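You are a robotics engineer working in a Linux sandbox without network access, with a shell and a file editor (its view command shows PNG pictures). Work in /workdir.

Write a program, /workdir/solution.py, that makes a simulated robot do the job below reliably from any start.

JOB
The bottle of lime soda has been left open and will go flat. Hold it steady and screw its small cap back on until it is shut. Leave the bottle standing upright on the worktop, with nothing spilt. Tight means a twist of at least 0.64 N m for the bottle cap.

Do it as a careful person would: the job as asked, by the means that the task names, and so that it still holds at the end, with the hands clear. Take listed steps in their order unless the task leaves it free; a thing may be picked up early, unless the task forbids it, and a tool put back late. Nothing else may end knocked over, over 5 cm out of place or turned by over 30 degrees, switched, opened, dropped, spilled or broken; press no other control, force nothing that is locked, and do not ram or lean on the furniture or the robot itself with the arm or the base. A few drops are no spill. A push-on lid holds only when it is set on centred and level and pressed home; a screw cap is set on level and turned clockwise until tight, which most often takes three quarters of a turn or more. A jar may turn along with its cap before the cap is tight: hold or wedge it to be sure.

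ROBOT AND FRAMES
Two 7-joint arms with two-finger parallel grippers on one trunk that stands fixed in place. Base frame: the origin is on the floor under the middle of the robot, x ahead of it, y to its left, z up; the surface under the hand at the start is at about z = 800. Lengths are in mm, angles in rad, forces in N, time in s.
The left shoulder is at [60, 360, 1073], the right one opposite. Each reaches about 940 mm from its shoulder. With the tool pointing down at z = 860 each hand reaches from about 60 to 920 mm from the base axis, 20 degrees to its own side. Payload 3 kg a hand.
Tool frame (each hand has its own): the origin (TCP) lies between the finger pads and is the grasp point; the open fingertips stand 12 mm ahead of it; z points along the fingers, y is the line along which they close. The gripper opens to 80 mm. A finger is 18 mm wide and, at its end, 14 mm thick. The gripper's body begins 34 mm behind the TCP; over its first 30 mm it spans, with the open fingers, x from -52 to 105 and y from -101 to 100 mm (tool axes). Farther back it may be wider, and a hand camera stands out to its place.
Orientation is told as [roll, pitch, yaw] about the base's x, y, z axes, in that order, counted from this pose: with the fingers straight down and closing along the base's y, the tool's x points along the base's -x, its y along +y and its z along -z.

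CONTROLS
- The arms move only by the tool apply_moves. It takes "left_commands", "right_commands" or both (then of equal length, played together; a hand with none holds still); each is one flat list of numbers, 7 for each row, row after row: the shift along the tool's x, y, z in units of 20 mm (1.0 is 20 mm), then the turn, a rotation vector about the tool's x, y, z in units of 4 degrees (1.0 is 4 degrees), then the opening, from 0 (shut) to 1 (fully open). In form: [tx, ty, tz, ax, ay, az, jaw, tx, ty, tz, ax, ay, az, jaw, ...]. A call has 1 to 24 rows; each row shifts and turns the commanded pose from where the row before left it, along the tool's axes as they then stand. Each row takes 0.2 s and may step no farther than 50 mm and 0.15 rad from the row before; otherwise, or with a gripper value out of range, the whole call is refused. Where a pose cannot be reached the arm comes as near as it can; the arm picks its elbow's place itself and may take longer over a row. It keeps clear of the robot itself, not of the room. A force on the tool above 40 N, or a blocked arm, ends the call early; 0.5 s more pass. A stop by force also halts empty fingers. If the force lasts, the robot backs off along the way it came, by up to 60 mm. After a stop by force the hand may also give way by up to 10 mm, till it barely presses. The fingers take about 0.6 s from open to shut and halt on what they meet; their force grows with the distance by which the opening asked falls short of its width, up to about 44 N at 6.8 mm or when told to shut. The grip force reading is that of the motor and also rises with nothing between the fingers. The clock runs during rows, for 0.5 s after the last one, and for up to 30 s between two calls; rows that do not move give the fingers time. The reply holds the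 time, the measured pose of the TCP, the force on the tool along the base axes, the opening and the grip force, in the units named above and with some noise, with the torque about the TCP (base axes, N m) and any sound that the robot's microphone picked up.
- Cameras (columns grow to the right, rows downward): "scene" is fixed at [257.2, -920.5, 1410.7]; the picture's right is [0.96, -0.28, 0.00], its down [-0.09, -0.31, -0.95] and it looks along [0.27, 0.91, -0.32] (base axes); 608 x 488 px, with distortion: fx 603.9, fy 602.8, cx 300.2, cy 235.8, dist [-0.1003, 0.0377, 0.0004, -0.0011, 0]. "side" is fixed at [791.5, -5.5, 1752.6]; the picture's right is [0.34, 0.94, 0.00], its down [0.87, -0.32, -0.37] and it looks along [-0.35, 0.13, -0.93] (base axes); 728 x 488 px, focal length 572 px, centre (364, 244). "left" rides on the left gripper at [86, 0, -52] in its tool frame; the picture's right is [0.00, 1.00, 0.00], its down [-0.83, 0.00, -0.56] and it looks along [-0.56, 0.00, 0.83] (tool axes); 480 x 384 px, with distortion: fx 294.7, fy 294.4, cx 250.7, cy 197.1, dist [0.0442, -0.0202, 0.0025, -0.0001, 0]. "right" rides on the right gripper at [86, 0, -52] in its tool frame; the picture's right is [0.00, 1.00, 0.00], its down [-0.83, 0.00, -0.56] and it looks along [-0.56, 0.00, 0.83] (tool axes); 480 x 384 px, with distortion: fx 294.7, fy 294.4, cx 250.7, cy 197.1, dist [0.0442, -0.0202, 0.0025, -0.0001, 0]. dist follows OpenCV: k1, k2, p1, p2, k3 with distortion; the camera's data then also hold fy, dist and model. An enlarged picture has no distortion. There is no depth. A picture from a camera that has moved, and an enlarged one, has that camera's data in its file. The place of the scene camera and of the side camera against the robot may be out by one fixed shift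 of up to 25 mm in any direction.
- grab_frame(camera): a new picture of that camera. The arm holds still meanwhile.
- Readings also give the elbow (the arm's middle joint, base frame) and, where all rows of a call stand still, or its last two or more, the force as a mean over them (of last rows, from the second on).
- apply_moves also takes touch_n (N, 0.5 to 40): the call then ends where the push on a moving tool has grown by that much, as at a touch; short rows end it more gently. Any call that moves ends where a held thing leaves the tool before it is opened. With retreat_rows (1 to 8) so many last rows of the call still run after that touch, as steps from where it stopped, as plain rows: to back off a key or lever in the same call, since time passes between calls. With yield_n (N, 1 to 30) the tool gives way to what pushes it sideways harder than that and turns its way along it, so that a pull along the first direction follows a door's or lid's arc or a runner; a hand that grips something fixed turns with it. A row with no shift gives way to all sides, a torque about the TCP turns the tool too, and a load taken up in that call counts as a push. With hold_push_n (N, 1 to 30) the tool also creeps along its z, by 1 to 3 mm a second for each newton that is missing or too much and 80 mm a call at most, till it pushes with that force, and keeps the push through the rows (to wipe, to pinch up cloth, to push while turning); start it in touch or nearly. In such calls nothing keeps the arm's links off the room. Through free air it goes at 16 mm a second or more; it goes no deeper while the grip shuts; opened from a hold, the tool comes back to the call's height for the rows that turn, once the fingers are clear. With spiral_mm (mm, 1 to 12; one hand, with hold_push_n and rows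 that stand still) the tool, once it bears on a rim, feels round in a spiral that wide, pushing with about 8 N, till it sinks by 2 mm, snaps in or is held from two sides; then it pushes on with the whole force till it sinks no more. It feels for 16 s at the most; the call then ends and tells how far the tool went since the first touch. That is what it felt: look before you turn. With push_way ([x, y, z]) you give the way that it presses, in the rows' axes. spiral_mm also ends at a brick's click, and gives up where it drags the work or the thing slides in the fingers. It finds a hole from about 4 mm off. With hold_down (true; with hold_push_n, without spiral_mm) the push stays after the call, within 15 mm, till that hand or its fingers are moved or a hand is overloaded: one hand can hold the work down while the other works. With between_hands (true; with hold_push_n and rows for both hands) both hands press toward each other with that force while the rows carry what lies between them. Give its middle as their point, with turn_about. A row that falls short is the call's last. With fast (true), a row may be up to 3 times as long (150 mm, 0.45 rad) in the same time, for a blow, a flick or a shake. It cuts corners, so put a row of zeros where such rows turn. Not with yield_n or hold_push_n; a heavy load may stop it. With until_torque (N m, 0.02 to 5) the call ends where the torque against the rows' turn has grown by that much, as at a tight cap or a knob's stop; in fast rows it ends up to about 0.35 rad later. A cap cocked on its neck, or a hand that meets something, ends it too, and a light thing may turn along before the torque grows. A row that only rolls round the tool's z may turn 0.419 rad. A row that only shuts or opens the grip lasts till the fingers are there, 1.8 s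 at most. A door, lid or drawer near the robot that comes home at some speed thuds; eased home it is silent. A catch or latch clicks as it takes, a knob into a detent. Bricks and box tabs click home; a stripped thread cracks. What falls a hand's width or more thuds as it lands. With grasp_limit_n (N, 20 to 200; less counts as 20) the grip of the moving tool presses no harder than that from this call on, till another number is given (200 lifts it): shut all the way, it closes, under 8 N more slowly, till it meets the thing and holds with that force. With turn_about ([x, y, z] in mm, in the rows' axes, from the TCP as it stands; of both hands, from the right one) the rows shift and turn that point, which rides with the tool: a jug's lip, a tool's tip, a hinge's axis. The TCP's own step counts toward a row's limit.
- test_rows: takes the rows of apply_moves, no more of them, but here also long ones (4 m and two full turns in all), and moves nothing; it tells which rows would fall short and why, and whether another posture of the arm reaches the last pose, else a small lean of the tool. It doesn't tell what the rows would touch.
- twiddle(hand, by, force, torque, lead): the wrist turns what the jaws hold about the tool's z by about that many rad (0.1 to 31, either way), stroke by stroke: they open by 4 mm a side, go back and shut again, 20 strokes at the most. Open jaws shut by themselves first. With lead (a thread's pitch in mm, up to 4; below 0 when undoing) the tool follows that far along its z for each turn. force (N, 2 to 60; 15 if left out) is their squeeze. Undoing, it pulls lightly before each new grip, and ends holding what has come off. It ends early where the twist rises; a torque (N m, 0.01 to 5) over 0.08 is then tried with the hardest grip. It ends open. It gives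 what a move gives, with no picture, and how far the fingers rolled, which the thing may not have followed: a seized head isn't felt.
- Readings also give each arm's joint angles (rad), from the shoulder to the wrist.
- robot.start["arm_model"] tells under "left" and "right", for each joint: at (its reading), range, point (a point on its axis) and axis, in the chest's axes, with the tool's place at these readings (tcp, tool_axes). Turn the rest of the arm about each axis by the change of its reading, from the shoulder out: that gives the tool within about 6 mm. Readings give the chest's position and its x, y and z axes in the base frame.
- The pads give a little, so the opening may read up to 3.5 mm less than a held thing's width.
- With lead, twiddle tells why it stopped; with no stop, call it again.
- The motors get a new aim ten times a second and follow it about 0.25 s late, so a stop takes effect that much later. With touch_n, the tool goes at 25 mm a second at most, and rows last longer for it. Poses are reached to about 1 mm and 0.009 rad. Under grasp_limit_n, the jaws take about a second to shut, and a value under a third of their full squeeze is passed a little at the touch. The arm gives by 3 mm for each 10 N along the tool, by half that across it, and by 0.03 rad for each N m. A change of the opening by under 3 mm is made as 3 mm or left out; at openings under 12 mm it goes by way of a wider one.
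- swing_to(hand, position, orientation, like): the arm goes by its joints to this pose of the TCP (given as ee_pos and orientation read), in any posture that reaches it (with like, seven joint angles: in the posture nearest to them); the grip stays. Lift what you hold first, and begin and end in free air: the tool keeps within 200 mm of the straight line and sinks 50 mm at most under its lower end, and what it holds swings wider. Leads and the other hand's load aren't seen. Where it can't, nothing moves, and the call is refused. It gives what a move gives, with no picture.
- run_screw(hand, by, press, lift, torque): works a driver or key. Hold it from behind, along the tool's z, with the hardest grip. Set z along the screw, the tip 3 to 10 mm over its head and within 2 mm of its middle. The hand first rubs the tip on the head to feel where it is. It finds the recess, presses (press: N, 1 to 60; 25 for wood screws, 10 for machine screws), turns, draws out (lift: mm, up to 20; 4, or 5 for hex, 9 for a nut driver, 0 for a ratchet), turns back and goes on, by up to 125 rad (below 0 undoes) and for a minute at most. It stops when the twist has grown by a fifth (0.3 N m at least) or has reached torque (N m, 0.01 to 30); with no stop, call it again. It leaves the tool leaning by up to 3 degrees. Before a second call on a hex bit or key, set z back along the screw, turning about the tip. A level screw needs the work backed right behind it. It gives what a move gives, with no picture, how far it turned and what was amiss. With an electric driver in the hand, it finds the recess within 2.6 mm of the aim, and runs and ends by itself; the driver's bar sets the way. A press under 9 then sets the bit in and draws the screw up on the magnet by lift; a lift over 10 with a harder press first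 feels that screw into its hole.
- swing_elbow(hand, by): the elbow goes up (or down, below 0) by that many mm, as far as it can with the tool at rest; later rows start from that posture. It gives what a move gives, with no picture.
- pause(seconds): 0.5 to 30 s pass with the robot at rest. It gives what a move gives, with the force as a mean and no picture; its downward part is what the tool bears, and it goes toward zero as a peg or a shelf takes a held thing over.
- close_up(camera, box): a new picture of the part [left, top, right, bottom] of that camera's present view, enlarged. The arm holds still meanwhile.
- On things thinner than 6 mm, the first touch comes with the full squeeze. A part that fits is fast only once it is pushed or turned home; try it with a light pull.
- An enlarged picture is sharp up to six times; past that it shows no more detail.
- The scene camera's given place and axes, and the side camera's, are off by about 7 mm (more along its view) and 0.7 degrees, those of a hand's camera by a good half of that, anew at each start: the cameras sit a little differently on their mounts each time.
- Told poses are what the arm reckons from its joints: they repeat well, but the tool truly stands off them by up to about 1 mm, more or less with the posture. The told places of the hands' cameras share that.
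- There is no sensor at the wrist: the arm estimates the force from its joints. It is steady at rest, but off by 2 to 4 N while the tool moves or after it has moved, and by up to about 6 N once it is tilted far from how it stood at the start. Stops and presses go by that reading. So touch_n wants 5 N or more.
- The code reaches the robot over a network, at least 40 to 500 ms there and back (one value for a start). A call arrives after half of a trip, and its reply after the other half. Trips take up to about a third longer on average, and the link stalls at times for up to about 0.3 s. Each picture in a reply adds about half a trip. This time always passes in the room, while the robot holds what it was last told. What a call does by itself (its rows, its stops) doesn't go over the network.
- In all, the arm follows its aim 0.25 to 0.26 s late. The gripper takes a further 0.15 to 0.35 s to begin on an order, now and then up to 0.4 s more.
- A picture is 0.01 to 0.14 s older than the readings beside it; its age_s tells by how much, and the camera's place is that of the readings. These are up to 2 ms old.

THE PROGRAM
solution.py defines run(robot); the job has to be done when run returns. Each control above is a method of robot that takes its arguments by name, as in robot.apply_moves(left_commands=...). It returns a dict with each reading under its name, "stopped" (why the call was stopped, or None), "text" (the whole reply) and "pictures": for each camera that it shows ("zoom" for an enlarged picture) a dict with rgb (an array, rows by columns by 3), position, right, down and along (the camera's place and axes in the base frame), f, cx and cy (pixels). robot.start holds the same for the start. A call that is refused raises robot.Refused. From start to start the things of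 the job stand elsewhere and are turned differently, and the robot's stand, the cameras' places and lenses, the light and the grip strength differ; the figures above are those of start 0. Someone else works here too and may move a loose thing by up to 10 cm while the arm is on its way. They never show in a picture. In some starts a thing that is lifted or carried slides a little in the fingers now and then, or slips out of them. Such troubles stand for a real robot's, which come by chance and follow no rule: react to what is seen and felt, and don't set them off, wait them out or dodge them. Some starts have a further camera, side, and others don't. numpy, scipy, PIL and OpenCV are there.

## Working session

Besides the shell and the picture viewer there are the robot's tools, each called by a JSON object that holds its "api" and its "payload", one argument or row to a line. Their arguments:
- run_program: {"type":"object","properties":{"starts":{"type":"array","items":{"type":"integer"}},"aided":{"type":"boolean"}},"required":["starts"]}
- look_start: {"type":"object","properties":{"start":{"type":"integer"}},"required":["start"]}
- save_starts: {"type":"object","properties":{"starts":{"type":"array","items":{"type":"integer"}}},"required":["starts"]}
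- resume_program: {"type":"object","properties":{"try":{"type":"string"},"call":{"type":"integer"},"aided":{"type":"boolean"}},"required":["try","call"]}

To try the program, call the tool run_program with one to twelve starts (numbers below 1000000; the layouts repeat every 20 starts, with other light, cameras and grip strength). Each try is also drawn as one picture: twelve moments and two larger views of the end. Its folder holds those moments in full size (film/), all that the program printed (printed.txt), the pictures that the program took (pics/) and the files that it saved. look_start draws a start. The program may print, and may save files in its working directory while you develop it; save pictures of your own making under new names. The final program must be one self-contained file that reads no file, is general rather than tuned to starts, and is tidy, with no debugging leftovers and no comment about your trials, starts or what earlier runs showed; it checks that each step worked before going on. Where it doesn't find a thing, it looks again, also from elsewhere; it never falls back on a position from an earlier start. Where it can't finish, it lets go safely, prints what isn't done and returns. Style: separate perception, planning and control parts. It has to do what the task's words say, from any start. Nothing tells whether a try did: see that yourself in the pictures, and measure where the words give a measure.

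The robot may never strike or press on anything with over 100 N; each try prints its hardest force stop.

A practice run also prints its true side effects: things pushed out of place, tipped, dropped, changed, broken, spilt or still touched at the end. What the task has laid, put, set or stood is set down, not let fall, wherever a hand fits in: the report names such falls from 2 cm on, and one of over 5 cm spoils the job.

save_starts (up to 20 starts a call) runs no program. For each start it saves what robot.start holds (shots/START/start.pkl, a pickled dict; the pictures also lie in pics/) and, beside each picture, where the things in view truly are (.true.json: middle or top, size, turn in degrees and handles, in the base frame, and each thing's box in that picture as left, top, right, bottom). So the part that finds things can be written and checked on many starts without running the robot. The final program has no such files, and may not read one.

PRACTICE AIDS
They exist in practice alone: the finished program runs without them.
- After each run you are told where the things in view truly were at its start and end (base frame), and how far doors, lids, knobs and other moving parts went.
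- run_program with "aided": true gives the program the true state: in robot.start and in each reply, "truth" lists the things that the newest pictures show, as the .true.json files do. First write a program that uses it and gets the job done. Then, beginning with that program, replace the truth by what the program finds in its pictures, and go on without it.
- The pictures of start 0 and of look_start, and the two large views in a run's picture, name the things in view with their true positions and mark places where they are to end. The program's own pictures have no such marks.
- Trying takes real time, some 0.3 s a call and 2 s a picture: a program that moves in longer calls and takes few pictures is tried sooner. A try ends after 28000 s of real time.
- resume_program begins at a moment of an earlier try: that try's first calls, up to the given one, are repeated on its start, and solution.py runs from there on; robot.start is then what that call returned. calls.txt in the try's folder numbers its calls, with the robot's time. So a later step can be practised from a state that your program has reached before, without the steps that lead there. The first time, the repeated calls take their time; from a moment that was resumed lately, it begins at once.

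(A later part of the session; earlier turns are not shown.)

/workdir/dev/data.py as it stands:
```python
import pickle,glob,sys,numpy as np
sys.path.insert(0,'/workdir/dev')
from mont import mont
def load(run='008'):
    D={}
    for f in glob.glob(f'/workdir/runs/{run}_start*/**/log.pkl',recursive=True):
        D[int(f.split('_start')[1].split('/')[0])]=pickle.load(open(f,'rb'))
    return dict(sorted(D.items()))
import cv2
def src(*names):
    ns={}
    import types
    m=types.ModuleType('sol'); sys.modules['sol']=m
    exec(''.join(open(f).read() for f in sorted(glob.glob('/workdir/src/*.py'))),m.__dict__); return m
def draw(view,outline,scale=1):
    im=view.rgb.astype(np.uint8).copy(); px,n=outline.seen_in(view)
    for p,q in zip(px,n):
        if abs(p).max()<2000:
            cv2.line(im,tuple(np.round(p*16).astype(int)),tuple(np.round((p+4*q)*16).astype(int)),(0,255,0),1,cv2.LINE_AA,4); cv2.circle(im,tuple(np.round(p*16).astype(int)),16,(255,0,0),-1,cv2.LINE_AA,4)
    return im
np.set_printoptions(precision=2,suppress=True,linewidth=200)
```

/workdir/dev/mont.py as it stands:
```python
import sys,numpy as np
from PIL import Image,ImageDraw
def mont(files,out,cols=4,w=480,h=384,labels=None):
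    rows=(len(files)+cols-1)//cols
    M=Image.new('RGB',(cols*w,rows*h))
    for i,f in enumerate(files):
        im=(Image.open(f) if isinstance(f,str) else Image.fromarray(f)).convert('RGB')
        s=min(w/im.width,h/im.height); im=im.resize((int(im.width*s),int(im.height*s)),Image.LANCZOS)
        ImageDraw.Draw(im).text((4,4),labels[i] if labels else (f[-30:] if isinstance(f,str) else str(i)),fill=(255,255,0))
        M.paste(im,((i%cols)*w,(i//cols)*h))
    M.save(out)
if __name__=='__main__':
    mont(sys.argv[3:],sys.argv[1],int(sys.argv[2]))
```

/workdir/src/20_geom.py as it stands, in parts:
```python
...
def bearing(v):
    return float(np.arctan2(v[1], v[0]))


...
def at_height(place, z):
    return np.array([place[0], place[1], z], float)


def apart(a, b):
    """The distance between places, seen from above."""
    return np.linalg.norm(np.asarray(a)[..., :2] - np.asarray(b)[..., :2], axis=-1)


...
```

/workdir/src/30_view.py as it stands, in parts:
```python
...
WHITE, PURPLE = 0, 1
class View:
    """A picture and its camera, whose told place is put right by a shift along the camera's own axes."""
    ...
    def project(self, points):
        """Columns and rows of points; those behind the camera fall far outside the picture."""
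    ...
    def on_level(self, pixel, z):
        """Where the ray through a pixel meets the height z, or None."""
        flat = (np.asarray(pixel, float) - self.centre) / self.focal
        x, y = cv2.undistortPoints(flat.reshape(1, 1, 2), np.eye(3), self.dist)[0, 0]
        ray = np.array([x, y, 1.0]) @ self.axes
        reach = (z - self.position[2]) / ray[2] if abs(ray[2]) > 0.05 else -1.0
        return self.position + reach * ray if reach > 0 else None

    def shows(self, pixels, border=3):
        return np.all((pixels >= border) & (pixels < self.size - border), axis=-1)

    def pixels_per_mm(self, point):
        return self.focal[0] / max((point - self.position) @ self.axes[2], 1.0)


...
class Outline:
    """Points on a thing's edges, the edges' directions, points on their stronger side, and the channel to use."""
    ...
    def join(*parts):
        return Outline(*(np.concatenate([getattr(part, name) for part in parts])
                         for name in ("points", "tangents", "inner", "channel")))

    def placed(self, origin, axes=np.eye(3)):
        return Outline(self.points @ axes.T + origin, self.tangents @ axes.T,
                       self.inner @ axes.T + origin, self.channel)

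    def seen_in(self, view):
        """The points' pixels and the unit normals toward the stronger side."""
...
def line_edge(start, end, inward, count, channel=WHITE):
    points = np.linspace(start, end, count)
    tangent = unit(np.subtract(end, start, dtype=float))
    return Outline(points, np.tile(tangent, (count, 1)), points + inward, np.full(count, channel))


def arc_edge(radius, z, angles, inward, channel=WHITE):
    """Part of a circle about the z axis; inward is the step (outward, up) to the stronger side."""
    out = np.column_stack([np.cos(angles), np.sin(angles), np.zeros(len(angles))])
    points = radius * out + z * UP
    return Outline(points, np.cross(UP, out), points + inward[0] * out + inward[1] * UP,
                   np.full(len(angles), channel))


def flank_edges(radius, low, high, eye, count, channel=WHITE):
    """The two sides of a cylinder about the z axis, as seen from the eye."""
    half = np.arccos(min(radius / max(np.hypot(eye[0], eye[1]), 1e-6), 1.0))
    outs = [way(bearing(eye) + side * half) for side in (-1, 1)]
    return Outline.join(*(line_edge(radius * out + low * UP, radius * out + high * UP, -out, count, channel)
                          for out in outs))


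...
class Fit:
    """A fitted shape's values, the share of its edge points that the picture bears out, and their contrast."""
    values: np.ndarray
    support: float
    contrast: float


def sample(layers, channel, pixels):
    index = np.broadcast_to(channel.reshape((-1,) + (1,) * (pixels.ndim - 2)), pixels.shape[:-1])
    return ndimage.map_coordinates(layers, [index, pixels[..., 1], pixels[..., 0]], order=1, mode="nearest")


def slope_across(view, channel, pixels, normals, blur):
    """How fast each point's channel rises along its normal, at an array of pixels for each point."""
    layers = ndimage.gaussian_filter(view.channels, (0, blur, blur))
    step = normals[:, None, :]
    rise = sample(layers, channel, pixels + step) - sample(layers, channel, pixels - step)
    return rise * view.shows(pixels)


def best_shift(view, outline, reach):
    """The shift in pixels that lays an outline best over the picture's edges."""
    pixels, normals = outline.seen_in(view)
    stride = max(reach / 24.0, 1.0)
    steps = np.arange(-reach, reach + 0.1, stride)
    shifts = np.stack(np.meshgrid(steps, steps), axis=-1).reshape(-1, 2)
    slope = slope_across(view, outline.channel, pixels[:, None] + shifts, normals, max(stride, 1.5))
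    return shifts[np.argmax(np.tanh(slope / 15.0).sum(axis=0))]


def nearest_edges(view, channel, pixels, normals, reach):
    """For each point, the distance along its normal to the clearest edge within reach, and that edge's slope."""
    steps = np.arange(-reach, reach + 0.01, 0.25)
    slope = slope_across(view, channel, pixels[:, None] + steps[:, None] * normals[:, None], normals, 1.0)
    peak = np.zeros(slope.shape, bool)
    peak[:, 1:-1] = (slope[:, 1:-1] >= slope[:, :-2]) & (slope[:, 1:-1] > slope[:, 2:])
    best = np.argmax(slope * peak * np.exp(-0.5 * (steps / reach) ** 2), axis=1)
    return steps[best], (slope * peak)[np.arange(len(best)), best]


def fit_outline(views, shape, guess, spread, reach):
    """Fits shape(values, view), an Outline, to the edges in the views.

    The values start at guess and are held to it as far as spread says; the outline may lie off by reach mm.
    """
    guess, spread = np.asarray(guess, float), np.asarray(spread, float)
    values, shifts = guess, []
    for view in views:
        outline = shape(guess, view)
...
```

```bash
cd /workdir; cat > src/15_dims.py <<'E'
# ------------------------------------------------------------------ dimensions

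WORKTOP = 800.0                 # its rough height; each thing's own height is taken from the pictures
HANDS = ("left", "right")

# The bottle, with heights counted from its foot. The ring is the white one that stays on the neck.
BOTTLE_RADIUS, BOTTLE_HEIGHT = 32.0, 214.0
LABEL_RADIUS = 32.3
LABEL_BANDS = ((82.3, 97.2), (140.7, 146.3))
RING_OUTER, RING_INNER, RING_LOW, RING_TOP = 15.2, 13.1, 194.3, 197.8

# The cap, with heights counted from its open edge. Its top edge is rounded, so its outline is a little lower.
CAP_RADIUS, CAP_HEIGHT = 15.9, 16.0
CAP_CROWN_RADIUS, CAP_CROWN_HEIGHT = 15.6, 14.5

E
python3 - <<'E'
s=open('/workdir/src/30_view.py').read()
a=s.index('def best_shift'); b=s.index('def nearest_edges')
s=s[:a]+'''def best_overlay(view, outline, reach):
    """The outline's pixels, shifted by up to reach mm and scaled a little so as to lie best on the edges."""
    pixels, normals = outline.seen_in(view)
    reach = reach * view.pixels_per_mm(outline.points.mean(axis=0))
    stride = max(reach / 20.0, 1.0)
    steps = np.arange(-reach, reach + 0.1, stride)
    shifts = np.stack(np.meshgrid(steps, steps), axis=-1).reshape(-1, 1, 2)
    middle = pixels.mean(axis=0)
    trials = np.concatenate([middle + scale * (pixels - middle) + shifts for scale in np.linspace(0.91, 1.09, 7)])
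    slope = slope_across(view, outline.channel, trials.transpose(1, 0, 2), normals, max(stride, 1.2))
    return trials[np.argmax(np.tanh(slope / 15.0).sum(axis=0))]


'''+s[b:]
a=s.index('def fit_outline')
s=s[:a]+'''def fit_outline(view, shape, guess, spread, reach):
    """Fits shape(values), an Outline, to the edges in a view.

    The values start at guess and are held to it as far as spread says; the outline may lie off by reach mm.
    """
    guess, spread = np.asarray(guess, float), np.asarray(spread, float)
    outline = shape(guess)
    pixels, normals = best_overlay(view, outline, reach), outline.seen_in(view)[1]
    values = guess
    for search, softness in ((6.0, 50.0), (6.0, 1.5), (4.0, 1.0), (2.5, 0.7)):
        offset, slope = nearest_edges(view, outline.channel, pixels, normals, search)
        edges = pixels + offset[:, None] * normals
        weights = np.sqrt(np.clip(slope / 20.0, 0.0, 1.0))

        def cost(trial):
            miss = np.sum((view.project(shape(trial).points) - edges) * normals, axis=1)
            return np.concatenate([weights * softness * np.arctan(miss / softness), (trial - guess) / spread])

        values = least_squares(cost, values, x_scale=spread, max_nfev=15).x
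        pixels, normals = shape(values).seen_in(view)
    borne_out = (np.abs(np.sum((pixels - edges) * normals, axis=1)) < 1.5) & (slope > 5.0)
    return Fit(values, float(borne_out.mean()))


'''
s=s.replace('''values, the share of its edge points that the picture bears out, and their contrast."""
    values: np.ndarray
    support: float
    contrast: float''','''values, and the share of its edge points that the picture bears out."""
    values: np.ndarray
    support: float''')
open('/workdir/src/30_view.py','w').write(s)
E
cat > src/40_things.py <<'E'
# ------------------------------------------------------------------ perception: the things

def finger_outline():
    """The edges of the white plates on the fully open fingers, in the tool frame."""
    front, inner, outer, tip, heel, step, knee = 9.0, 49.1, 54.0, 10.4, -5.2, 47.7, 55.4
    return Outline.join(*(edge for s in (-1.0, 1.0) for edge in (
        line_edge([front, s * inner, heel + 2], [front, s * inner, tip - 1.5], [0, s, 0], 14),
        line_edge([front, s * outer, heel + 2], [front, s * outer, tip - 3], [0, -s, 0], 10),
        line_edge([front, s * (inner + 1.2), tip], [front, s * (outer - 2), tip], [0, 0, -1], 6),
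        line_edge([front - 2, s * step, heel], [3 - front, s * step, heel], [0, s, 0], 12),
        line_edge([front, s * (knee + 1), heel - 1.5], [front, s * (knee + 4.7), heel - 7], [0, -s, 0], 8))))


def cap_outline(eye):
    """The silhouette of a cap whose open edge is centred on the origin; eye is the camera in that frame."""
    half = np.arccos(min(CAP_RADIUS / max(np.hypot(eye[0], eye[1]), 1e-6), 1.0))
    near = bearing(eye) + np.linspace(-1, 1, 24) * (half - 0.15)
    far = bearing(eye) + np.pi + np.linspace(-1, 1, 28) * (np.pi - half - 0.1)
    return Outline.join(arc_edge(CAP_RADIUS, 0.0, near, (-1.0, 0.5)),
                        arc_edge(CAP_CROWN_RADIUS, CAP_CROWN_HEIGHT, far, (-1.0, -0.5)),
                        flank_edges(CAP_RADIUS, 3.0, 12.0, eye, 6))


def ring_outline(eye, whole):
    """The edges of the neck's ring, seen from above; unless whole, only the half that a cap over it leaves."""
    near = bearing(eye) + np.linspace(-1.3, 1.3, 24)
    parts = [arc_edge(RING_OUTER, RING_LOW, near, (-1.0, 0.5)), arc_edge(RING_INNER, RING_TOP, near, (1.0, 0.0))]
    if whole:
        parts.append(arc_edge(RING_OUTER, RING_TOP, bearing(eye) + np.linspace(1.6, 2 * np.pi - 1.6, 28), (-1, -0.5)))
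    return Outline.join(*parts)


def label_outline(eye):
    """The edges of the label's purple bands and of its white middle, for a bottle whose foot is at the origin."""
    near = bearing(eye) + np.linspace(-1.1, 1.1, 13)
    parts = [flank_edges(LABEL_RADIUS, LABEL_BANDS[0][1] + 4, LABEL_BANDS[1][0] - 4, eye, 10),
             flank_edges(LABEL_RADIUS, LABEL_BANDS[0][0] + 3, LABEL_BANDS[0][1] - 3, eye, 4, PURPLE)]
    for low, high in LABEL_BANDS:
        parts += [arc_edge(LABEL_RADIUS, low, near, (0.0, 1.0), PURPLE),
                  arc_edge(LABEL_RADIUS, high, near, (0.0, -1.0), PURPLE)]
    return Outline.join(*parts)


def fit_camera_shift(picture, tcp, axes):
    """How far a hand's camera sits from its told place, judged by where it sees its own open fingers."""
    view, fingers = View(picture), finger_outline()
    return fit_outline(view, lambda shift: fingers.placed(tcp - shift @ view.axes, axes), np.zeros(3), [6, 6, 6], 12.0)


def fit_upright(view, outline, place, rise, reach):
    """Fits the place of an upright round thing, given as outline(eye); its height may be off by about rise."""
    return fit_outline(view, lambda at: outline(view.position - at).placed(at), place, [reach, reach, rise], reach)


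def fit_leaning(view, outline, place, pivot, rise, lean, reach):
    """Fits a round thing's place and its lean (a turn about x and y) about the point at the height pivot."""
    def shape(values):
        axes = Rotation.from_rotvec([values[3], values[4], 0.0]).as_matrix()
        origin = values[:3] + pivot * (UP - axes[:, 2])
        return outline((view.position - origin) @ axes).placed(origin, axes)

    return fit_outline(view, shape, [*place, 0.0, 0.0], [reach, reach, rise, lean, lean], reach)


def spot_bottle(view):
    """The foot of the place on the worktop that best explains the purple in a picture, or None."""
    purple = view.channels[PURPLE]
    rows, columns = np.nonzero(ndimage.binary_opening(purple > np.median(purple) + 25.0, np.ones((2, 2))))
    feet = []
    for index in np.linspace(0, len(rows) - 1, min(len(rows), 60)).astype(int):
        point = view.on_level((columns[index], rows[index]), WORKTOP + np.mean(LABEL_BANDS[0]))
        if point is not None:
            facing = bearing(point - view.position)
            feet += [at_height(point + LABEL_RADIUS * way(facing + side), WORKTOP) for side in (-0.8, 0.0, 0.8)]
    if not feet:
        return None
    feet = np.array(feet)
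    toward = np.arctan2(*(view.position - feet)[:, 1::-1].T)[:, None] + np.linspace(-1.0, 1.0, 7)
    wall = feet[:, None] + LABEL_RADIUS * np.stack([np.cos(toward), np.sin(toward), 0 * toward], axis=-1)

    def purple_at(z):
        pixels = view.project(wall + z * UP)
        values = sample(view.channels, np.full(len(feet), PURPLE), pixels) - np.median(purple)
        return np.mean(np.clip(values / 40.0, 0.0, 1.0) * view.shows(pixels), axis=1)

    lower, upper = (purple_at(np.mean(band)) for band in LABEL_BANDS)
    score = lower + 0.7 * upper - purple_at(np.mean(LABEL_BANDS) + 4.0) - purple_at(LABEL_BANDS[0][0] - 14.0)
    return feet[np.argmax(score)] if score.max() > 0.45 else None


def silhouette(view, points, grow=0):
    """A mask of the pixels within the points' convex hull."""
    mask = np.zeros(view.rgb.shape[:2], np.uint8)
    pixels = view.project(points)
    pixels = pixels[np.all(np.abs(pixels) < 5000, axis=1)].astype(np.int32)
    if len(pixels) > 2:
        cv2.fillConvexPoly(mask, cv2.convexHull(pixels), 1)
    return cv2.dilate(mask, np.ones((2 * grow + 1, 2 * grow + 1), np.uint8)) > 0


def cylinder_points(foot, radius, height):
    rim = arc_edge(radius, 0.0, np.linspace(0, 2 * np.pi, 24, endpoint=False), (0, 0)).points + foot
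    return np.concatenate([rim, rim + height * UP])


def bottle_mask(view, foot):
    return silhouette(view, np.concatenate([cylinder_points(foot, BOTTLE_RADIUS + 4, 165.0),
                                            cylinder_points(foot, RING_OUTER + 4, BOTTLE_HEIGHT)]), 5)


def finger_mask(view, tcp, axes):
    """A mask of the pixels that the hand's own open fingers take up."""
    corners = np.array([[x, y, z] for x in (-12, 12) for y, z in ((37, 14), (57, 14), (37, -30), (80, -30))], float)
    return np.any([silhouette(view, corners * [1, s, 1] @ axes.T + tcp, 7) for s in (-1, 1)], axis=0)


def spot_caps(view):
    """Places on the worktop of white blobs that have about the cap's size, the likeliest first."""
    white = cv2.GaussianBlur(view.channels[WHITE], (0, 0), 1.0)
    ground = float(np.percentile(white, 35))
    found = []
    for threshold in (ground + 30.0, ground + 60.0, ground + 100.0):
        count, labels, stats, middles = cv2.connectedComponentsWithStats((white > threshold).astype(np.uint8))
        for index in np.flatnonzero(stats[1:, cv2.CC_STAT_AREA] >= 40) + 1:
            middle = view.on_level(middles[index], WORKTOP + CAP_HEIGHT / 2)
            if middle is None or np.linalg.norm(middle - view.position) > 1000.0:
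                continue
            place = at_height(middle, WORKTOP)
            expected, blob = silhouette(view, cylinder_points(place, CAP_RADIUS, CAP_HEIGHT)), labels == index
            overlap = np.sum(expected & blob) / np.sum(expected | blob)
            colour = view.rgb[blob].mean(axis=0)
            if overlap > 0.55 and colour.min() > 0.68 * colour.max():
                found.append((overlap, place))
    places = []
    for _, place in sorted(found, key=lambda entry: -entry[0]):
        if all(apart(place, other) > CAP_RADIUS for other in places):
            places.append(place)
    return places


def busy_pixels(view, valid):
    """A mask of what is not bare worktop: brighter, coloured, or with fine edges as clear glass has."""
    middle = valid & silhouette(view, cylinder_points(view.on_level(view.size / 2, WORKTOP), 250.0, 0.0))
    soft = cv2.GaussianBlur(view.rgb, (0, 0), 1.5)
    ground = np.median(soft[middle], axis=0)
    tone = np.log((soft + 0.5 * ground + 5.0) / (1.5 * ground + 5.0))
    unlike = (tone.mean(axis=2) > 0.65) | (np.ptp(tone, axis=2) > 0.35)
    grey = np.log(view.rgb.mean(axis=2) + 0.5 * ground.mean() + 5.0)
    detail = cv2.GaussianBlur(grey, (0, 0), 0.9) - cv2.GaussianBlur(grey, (0, 0), 1.8)
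    energy = np.sqrt(cv2.GaussianBlur(detail ** 2, (0, 0), 2.0))
    edgy = (energy > 2.6 * np.median(energy[middle])) & valid
    edgy = cv2.morphologyEx(edgy.astype(np.uint8), cv2.MORPH_CLOSE, cv2.getStructuringElement(cv2.MORPH_ELLIPSE, (29, 29)))
    return unlike | (edgy > 0)


class WorktopMap:
    """Where the worktop is bare and where something stands on it, the bottle aside."""
    CELL = 5.0
    CORNER = np.array([300.0, -700.0])
    SHAPE = (180, 280)

    def __init__(self, sights, bottle):
        """Each sight is a view with a mask of the pixels that are of no use."""
        cells = np.stack(np.indices(self.SHAPE), axis=-1) * self.CELL + self.CORNER
        cells = np.concatenate([cells, np.full(self.SHAPE + (1,), WORKTOP)], axis=-1)
        seen, busy = np.zeros(self.SHAPE), np.zeros(self.SHAPE)
        for view, hidden in sights:
            valid = ~hidden & ~bottle_mask(view, bottle)
            pixels = view.project(cells)
            column, row = np.moveaxis(np.clip(np.round(pixels), 0, view.size - 1).astype(int), -1, 0)
            usable = view.shows(pixels, 8) & valid[row, column]
            seen += usable
            busy += usable & busy_pixels(view, valid)[row, column]
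        taken = ndimage.binary_opening(busy > 0.55 * seen)
        bare = ~taken & ((seen > 0) | (apart(cells, bottle) < 130.0))
        labels, _ = ndimage.label(ndimage.binary_opening(bare, iterations=2))
        bare = labels == np.argmax(np.bincount(labels[labels > 0], minlength=2))
        hull = np.zeros(self.SHAPE, np.uint8)
        cv2.fillConvexPoly(hull, cv2.convexHull(np.argwhere(bare & (seen > 0))[:, ::-1].astype(np.int32)), 1)
        behind_edge = np.maximum.accumulate(hull, axis=0) > 0
        things = taken & ndimage.binary_erosion(behind_edge, iterations=5, border_value=1)
        self._room = ndimage.distance_transform_edt(bare & behind_edge) * self.CELL
        self._gap = ndimage.distance_transform_edt(~things) * self.CELL

    def _read(self, table, places):
        index = (np.asarray(places, float)[..., :2] - self.CORNER) / self.CELL
        return ndimage.map_coordinates(table, np.moveaxis(np.atleast_2d(index), -1, 0), order=1, mode="nearest")

    def room(self, places):
        """The radius of bare worktop around each place."""
        return self._read(self._room, places)

    def gap(self, places):
        """The distance from each place to the nearest thing on the worktop."""
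        return self._read(self._gap, places)


E
cat > dev/t4.py <<'E'
from data import *
import json,time
S=src(); D=load()
def pose(d,h): return np.array(d[h+'_ee_pos']),S.Rotation.from_euler('xyz',d[h+'_orientation']).as_matrix()@S.FINGERS_DOWN
for i in range(20):
    d=pickle.load(open(f'shots/{i}/start.pkl','rb')); T={}
    for f in glob.glob(f'shots/{i}/pics/*.true.json'):
        for t in json.load(open(f))['things']: T[t['name']]=np.array(t['centre'])
    o=f'{i:2d}'
    for h in S.HANDS:
        t0=time.time();fit=S.fit_camera_shift(d['pictures'][h],*pose(d,h)); v=S.View(d['pictures'][h],fit.values)
        b=S.spot_bottle(v); o+=f' | {fit.values.round(1)} {fit.support:.2f} '
        if b is not None:
            f=S.fit_upright(v,S.label_outline,b,3,15); o+=f'b{(b-T["bottle of lime soda"])[:2].round()} {(f.values-T["bottle of lime soda"]+[0,0,107]).round()} {f.support:.2f}'
        o+=' c'+str([c[:2].round().astype(int).tolist() for c in S.spot_caps(v)])
    print(o)
print(time.time()-t0)
ims=[]
for s,d in D.items():
    sights=[];b=np.r_[d['log'][-1]['truth']['bottle of lime soda']['centre'][:2],800]
    for h in S.HANDS:
        sh=S.fit_camera_shift(d['start']['pictures'][h],*pose(d['start'],h)).values
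        v=S.View(d['start']['pictures'][h],sh); sights.append((v,S.finger_mask(v,*pose(d['start'],h))))
        for e in d['log']:
            if e['tag']=='survey' and e['hand']==h: v=S.View(e['pic'],sh); sights.append((v,S.finger_mask(v,*e['pose'])))
    M=S.WorktopMap(sights,b); im=np.stack([(M._gap==0)*255,np.clip(M._room*3,0,200)+(M._room>0)*50,0*M._gap],-1).astype(np.uint8)
    for k,t in d['log'][-1]['truth'].items():
        if k in('glass mug','bottle of lime soda','coaster'): cv2.circle(im,tuple(((np.array(t['centre'][:2])-M.CORNER)/5)[::-1].astype(int).tolist()),int(min(t['size'][:2])/10),(80,80,255),1)
    ims.append(im)
mont(ims,'dev/v.png',4,420,270,[str(s) for s in D])
E
python3 dev/t4.py
```

```text
 0 | [-5.3 -5.2  0.3] 0.91 b[-0.  3.] [-1.  3.  3.] 0.76 c[[733, -80], [435, 43]] | [-0.6  0.4  0.4] 0.95 b[ 1. -3.] [ 1. -3. -0.] 0.64 c[[733, -81], [483, -477]]
 1 | [-2.4  3.3 -1.6] 0.84 b[-2.  1.] [-2.  1.  2.] 0.82 c[[682, -82]] | [ 0.2 -2.1  0. ] 0.96 b[-0. -5.] [ 0. -1. -2.] 0.50 c[[680, -81]]
 2 | [2.9 5.3 1.9] 0.89 b[-2.  2.] [-0.  1. -1.] 0.75 c[] | [-0.9  0.8  0.4] 0.95 b[-3. -2.] [-4.  0.  1.] 0.78 c[[680, -127], [657, 69]]
 3 | [-0.4  0.7  6.6] 0.87 b[-2. -1.] [-2. -1.  2.] 0.74 c[[730, -85], [441, 300]] | [-2.2 -0.1 -0.5] 0.94 b[-5. -6.] [-4. -4. -1.] 0.74 c[[724, -84], [857, -752]]
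 4 | [ 4.   0.7 -1.3] 0.98 b[-0. -0.] [-1.  0.  2.] 0.75 c[] | [-3.5  0.9  8.7] 0.67 b[-0. -3.] [ 1. -2. -1.] 0.76 c[[730, -81], [837, -720], [469, 0], [619, 46]]
 5 | [-0.5 -1.8 -2.9] 0.99 b[-4.  2.] [-3.  1. -1.] 0.72 c[[611, 4]] | [-1.3  1.3  1.8] 0.94 b[-4. -1.] [-3. -1.  1.] 0.76 c[[729, -78], [459, -478]]
 6 | [-1.7  6.7 -4.2] 0.89 b[-9. -0.] [-7. -2. -1.] 0.76 c[[727, -33], [911, 248]] | [ 4.1  0.2 -1.6] 0.98 b[-10.  -8.] [-8. -6. -0.] 0.88 c[[727, -33], [846, -692]]
 7 | [-2.2 -4.2  3.6] 0.72 b[-3.  0.] [-3.  1.  2.] 0.72 c[[1285, 38]] | [ 5.3 -0.4 -2.5] 0.98 b[-1. -4.] [ 2. -1. -1.] 0.29 c[[733, -131]]
 8 | [ 1.3  1.7 -3.1] 0.87 b[-3.  2.] [-3.  3.  3.] 0.66 c[[726, -78]] | [4.5 1.5 2.9] 0.87  c[[726, -82], [597, 167]]
 9 | [-1.  -1.7 -2.9] 0.97 b[-2.  1.] [-3.  1.  2.] 0.75 c[[730, -82]] | [4.1 1.5 2.7] 0.93  c[[729, -82]]
10 | [-3.  -2.3  1.6] 0.84 b[-4.  2.] [-2.  1. -1.] 0.82 c[] | [-2.2 -1.6 -2.8] 0.90 b[-2. -4.] [-1. -2. -1.] 0.59 c[[678, -80], [422, -489], [637, 166]]
11 | [ 3.6 -4.   5.2] 0.68 b[-1.  2.] [ 1.  1. -2.] 0.81 c[] | [-0.   1.7 -2. ] 0.74 b[ -6. -12.] [-4. -7. -0.] 0.25 c[[728, -84]]
12 | [-0.9 -3.8 -4.7] 0.94 b[-3.  1.] [-3.  1.  1.] 0.72 c[[730, -33]] | [ 1.1 -0.6  9.5] 0.75  c[[728, -30], [841, -669]]
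13 | [2.7 0.1 2.2] 0.95 b[-1.  1.] [-1.  2.  1.] 0.81 c[[731, -131], [712, 46]] | [-2.1  3.   0.1] 0.75 b[-6. -7.] [-6. -6. -1.] 0.60 c[[726, -133], [786, 138]]
14 | [ 1.3 -0.2 -2.4] 0.87 b[-4. -3.] [-4. -3.  0.] 0.81 c[[729, -38], [358, 114], [647, 289], [641, 793]] | [-3.6  0.5 -4. ] 0.94  c[[729, -33], [652, 296], [466, 228]]
15 | [-1.7  2.4  5.7] 0.92 b[ 1. -0.] [ 0. -0.  2.] 0.78 c[[683, -86]] | [ 3.5 -1.2 -2.4] 0.74  c[[682, -84]]
16 | [ 0.4 -2.7  6.3] 0.81 b[-9.  2.] [-8.  2. -0.] 0.76 c[[678, -83], [963, -75]] | [2.8 0.3 1.9] 0.88 b[-4. -4.] [-4. -3.  1.] 0.84 c[[678, -80], [570, -359], [784, 18]]
17 | [ 4.8  1.4 -1.6] 0.75 b[-3. -0.] [-3. -1.  0.] 0.82 c[[729, -85], [842, -299]] | [-1.1  5.2  4.8] 0.91 b[-6. -6.] [-5. -4. -0.] 0.78 c[[726, -84], [735, -179]]
18 | [2.2 3.5 1.8] 0.79  c[[729, -128], [764, -211]] | [-2.3  0.7 -3.6] 0.97 b[-8. -7.] [-7. -6.  0.] 0.79 c[[727, -134], [394, -176]]
19 | [-0.1 -1.7  2.6] 0.73 b[-4.  4.] [-4.  4.  1.] 0.81 c[[720, -29]] | [ 0.2 -3.2 -1.1] 0.97  c[[727, -31], [847, -670]]
0.3459312915802002
```

View /workdir/dev/v.png

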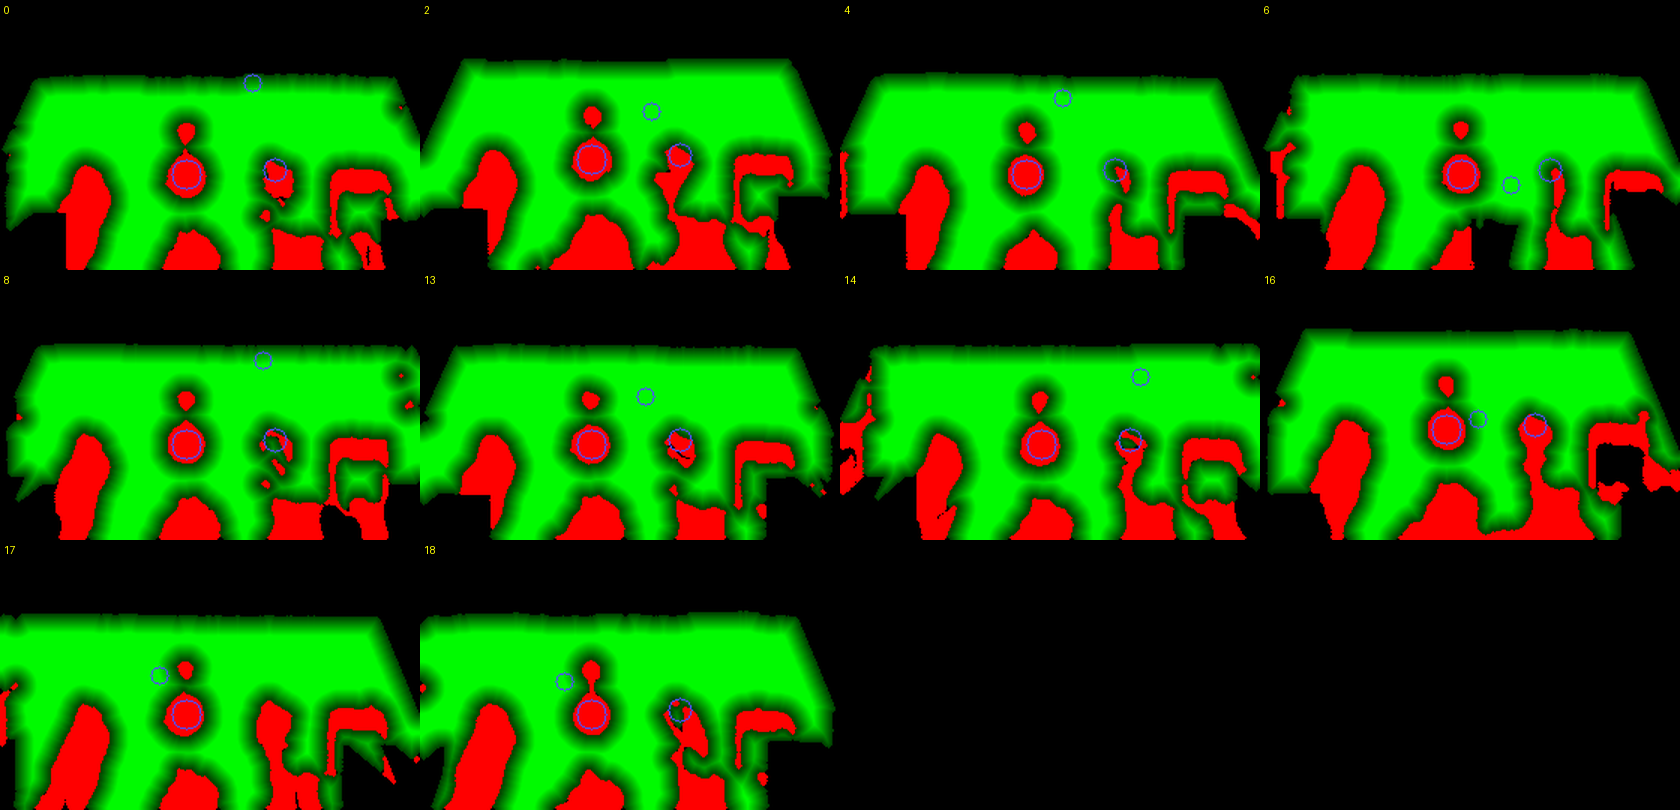

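```bash
cd /workdir; python3 - <<'E'
s=open('/workdir/src/40_things.py').read()
a=s.index('def busy_pixels'); b=s.index('class WorktopMap')
s=s[:a]+'''def busy_pixels(view, valid):
    """A mask of what is not bare worktop: brighter, coloured, or with fine edges as clear glass has."""
    soft = cv2.GaussianBlur(view.rgb, (0, 0), 1.5)
    shade = soft.mean(axis=2)
    ground = np.median(soft[valid & (shade <= np.percentile(shade[valid], 70))], axis=0)
    tone = np.log((soft + 0.5 * ground + 8.0) / (1.5 * ground + 8.0))
    unlike = (tone.mean(axis=2) > 0.75) | (np.ptp(tone, axis=2) > 0.35)
    grey = np.log(view.rgb.mean(axis=2) + 0.5 * ground.mean() + 5.0)
    detail = cv2.GaussianBlur(grey, (0, 0), 0.9) - cv2.GaussianBlur(grey, (0, 0), 1.8)
    energy = np.sqrt(cv2.GaussianBlur(detail ** 2, (0, 0), 2.5))
    edgy = (energy > 2.1 * np.median(energy[valid & ~unlike])) & valid
    span = 2 * int(0.05 * view.focal[0]) + 1
    disc = cv2.getStructuringElement(cv2.MORPH_ELLIPSE, (span, span))
    padded = np.pad(edgy.astype(np.uint8), span)
    return unlike | (cv2.morphologyEx(padded, cv2.MORPH_CLOSE, disc)[span:-span, span:-span] > 0)


'''+s[b:]
open('/workdir/src/40_things.py','w').write(s)
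s=open('/workdir/dev/t4.py').read()
a=s.index('for i in range(20)'); b=s.index('ims=[]')
s=s[:a]+s[b:]
s=s.replace("v=S.View(d['start']['pictures'][h],sh); sights.append((v,S.finger_mask(v,*pose(d['start'],h))))","pass").replace("e['tag']=='survey'","e['tag']=='tile'")
open('/workdir/dev/t5.py','w').write(s)
E
python3 dev/t5.py
```

```text
(no output)
```

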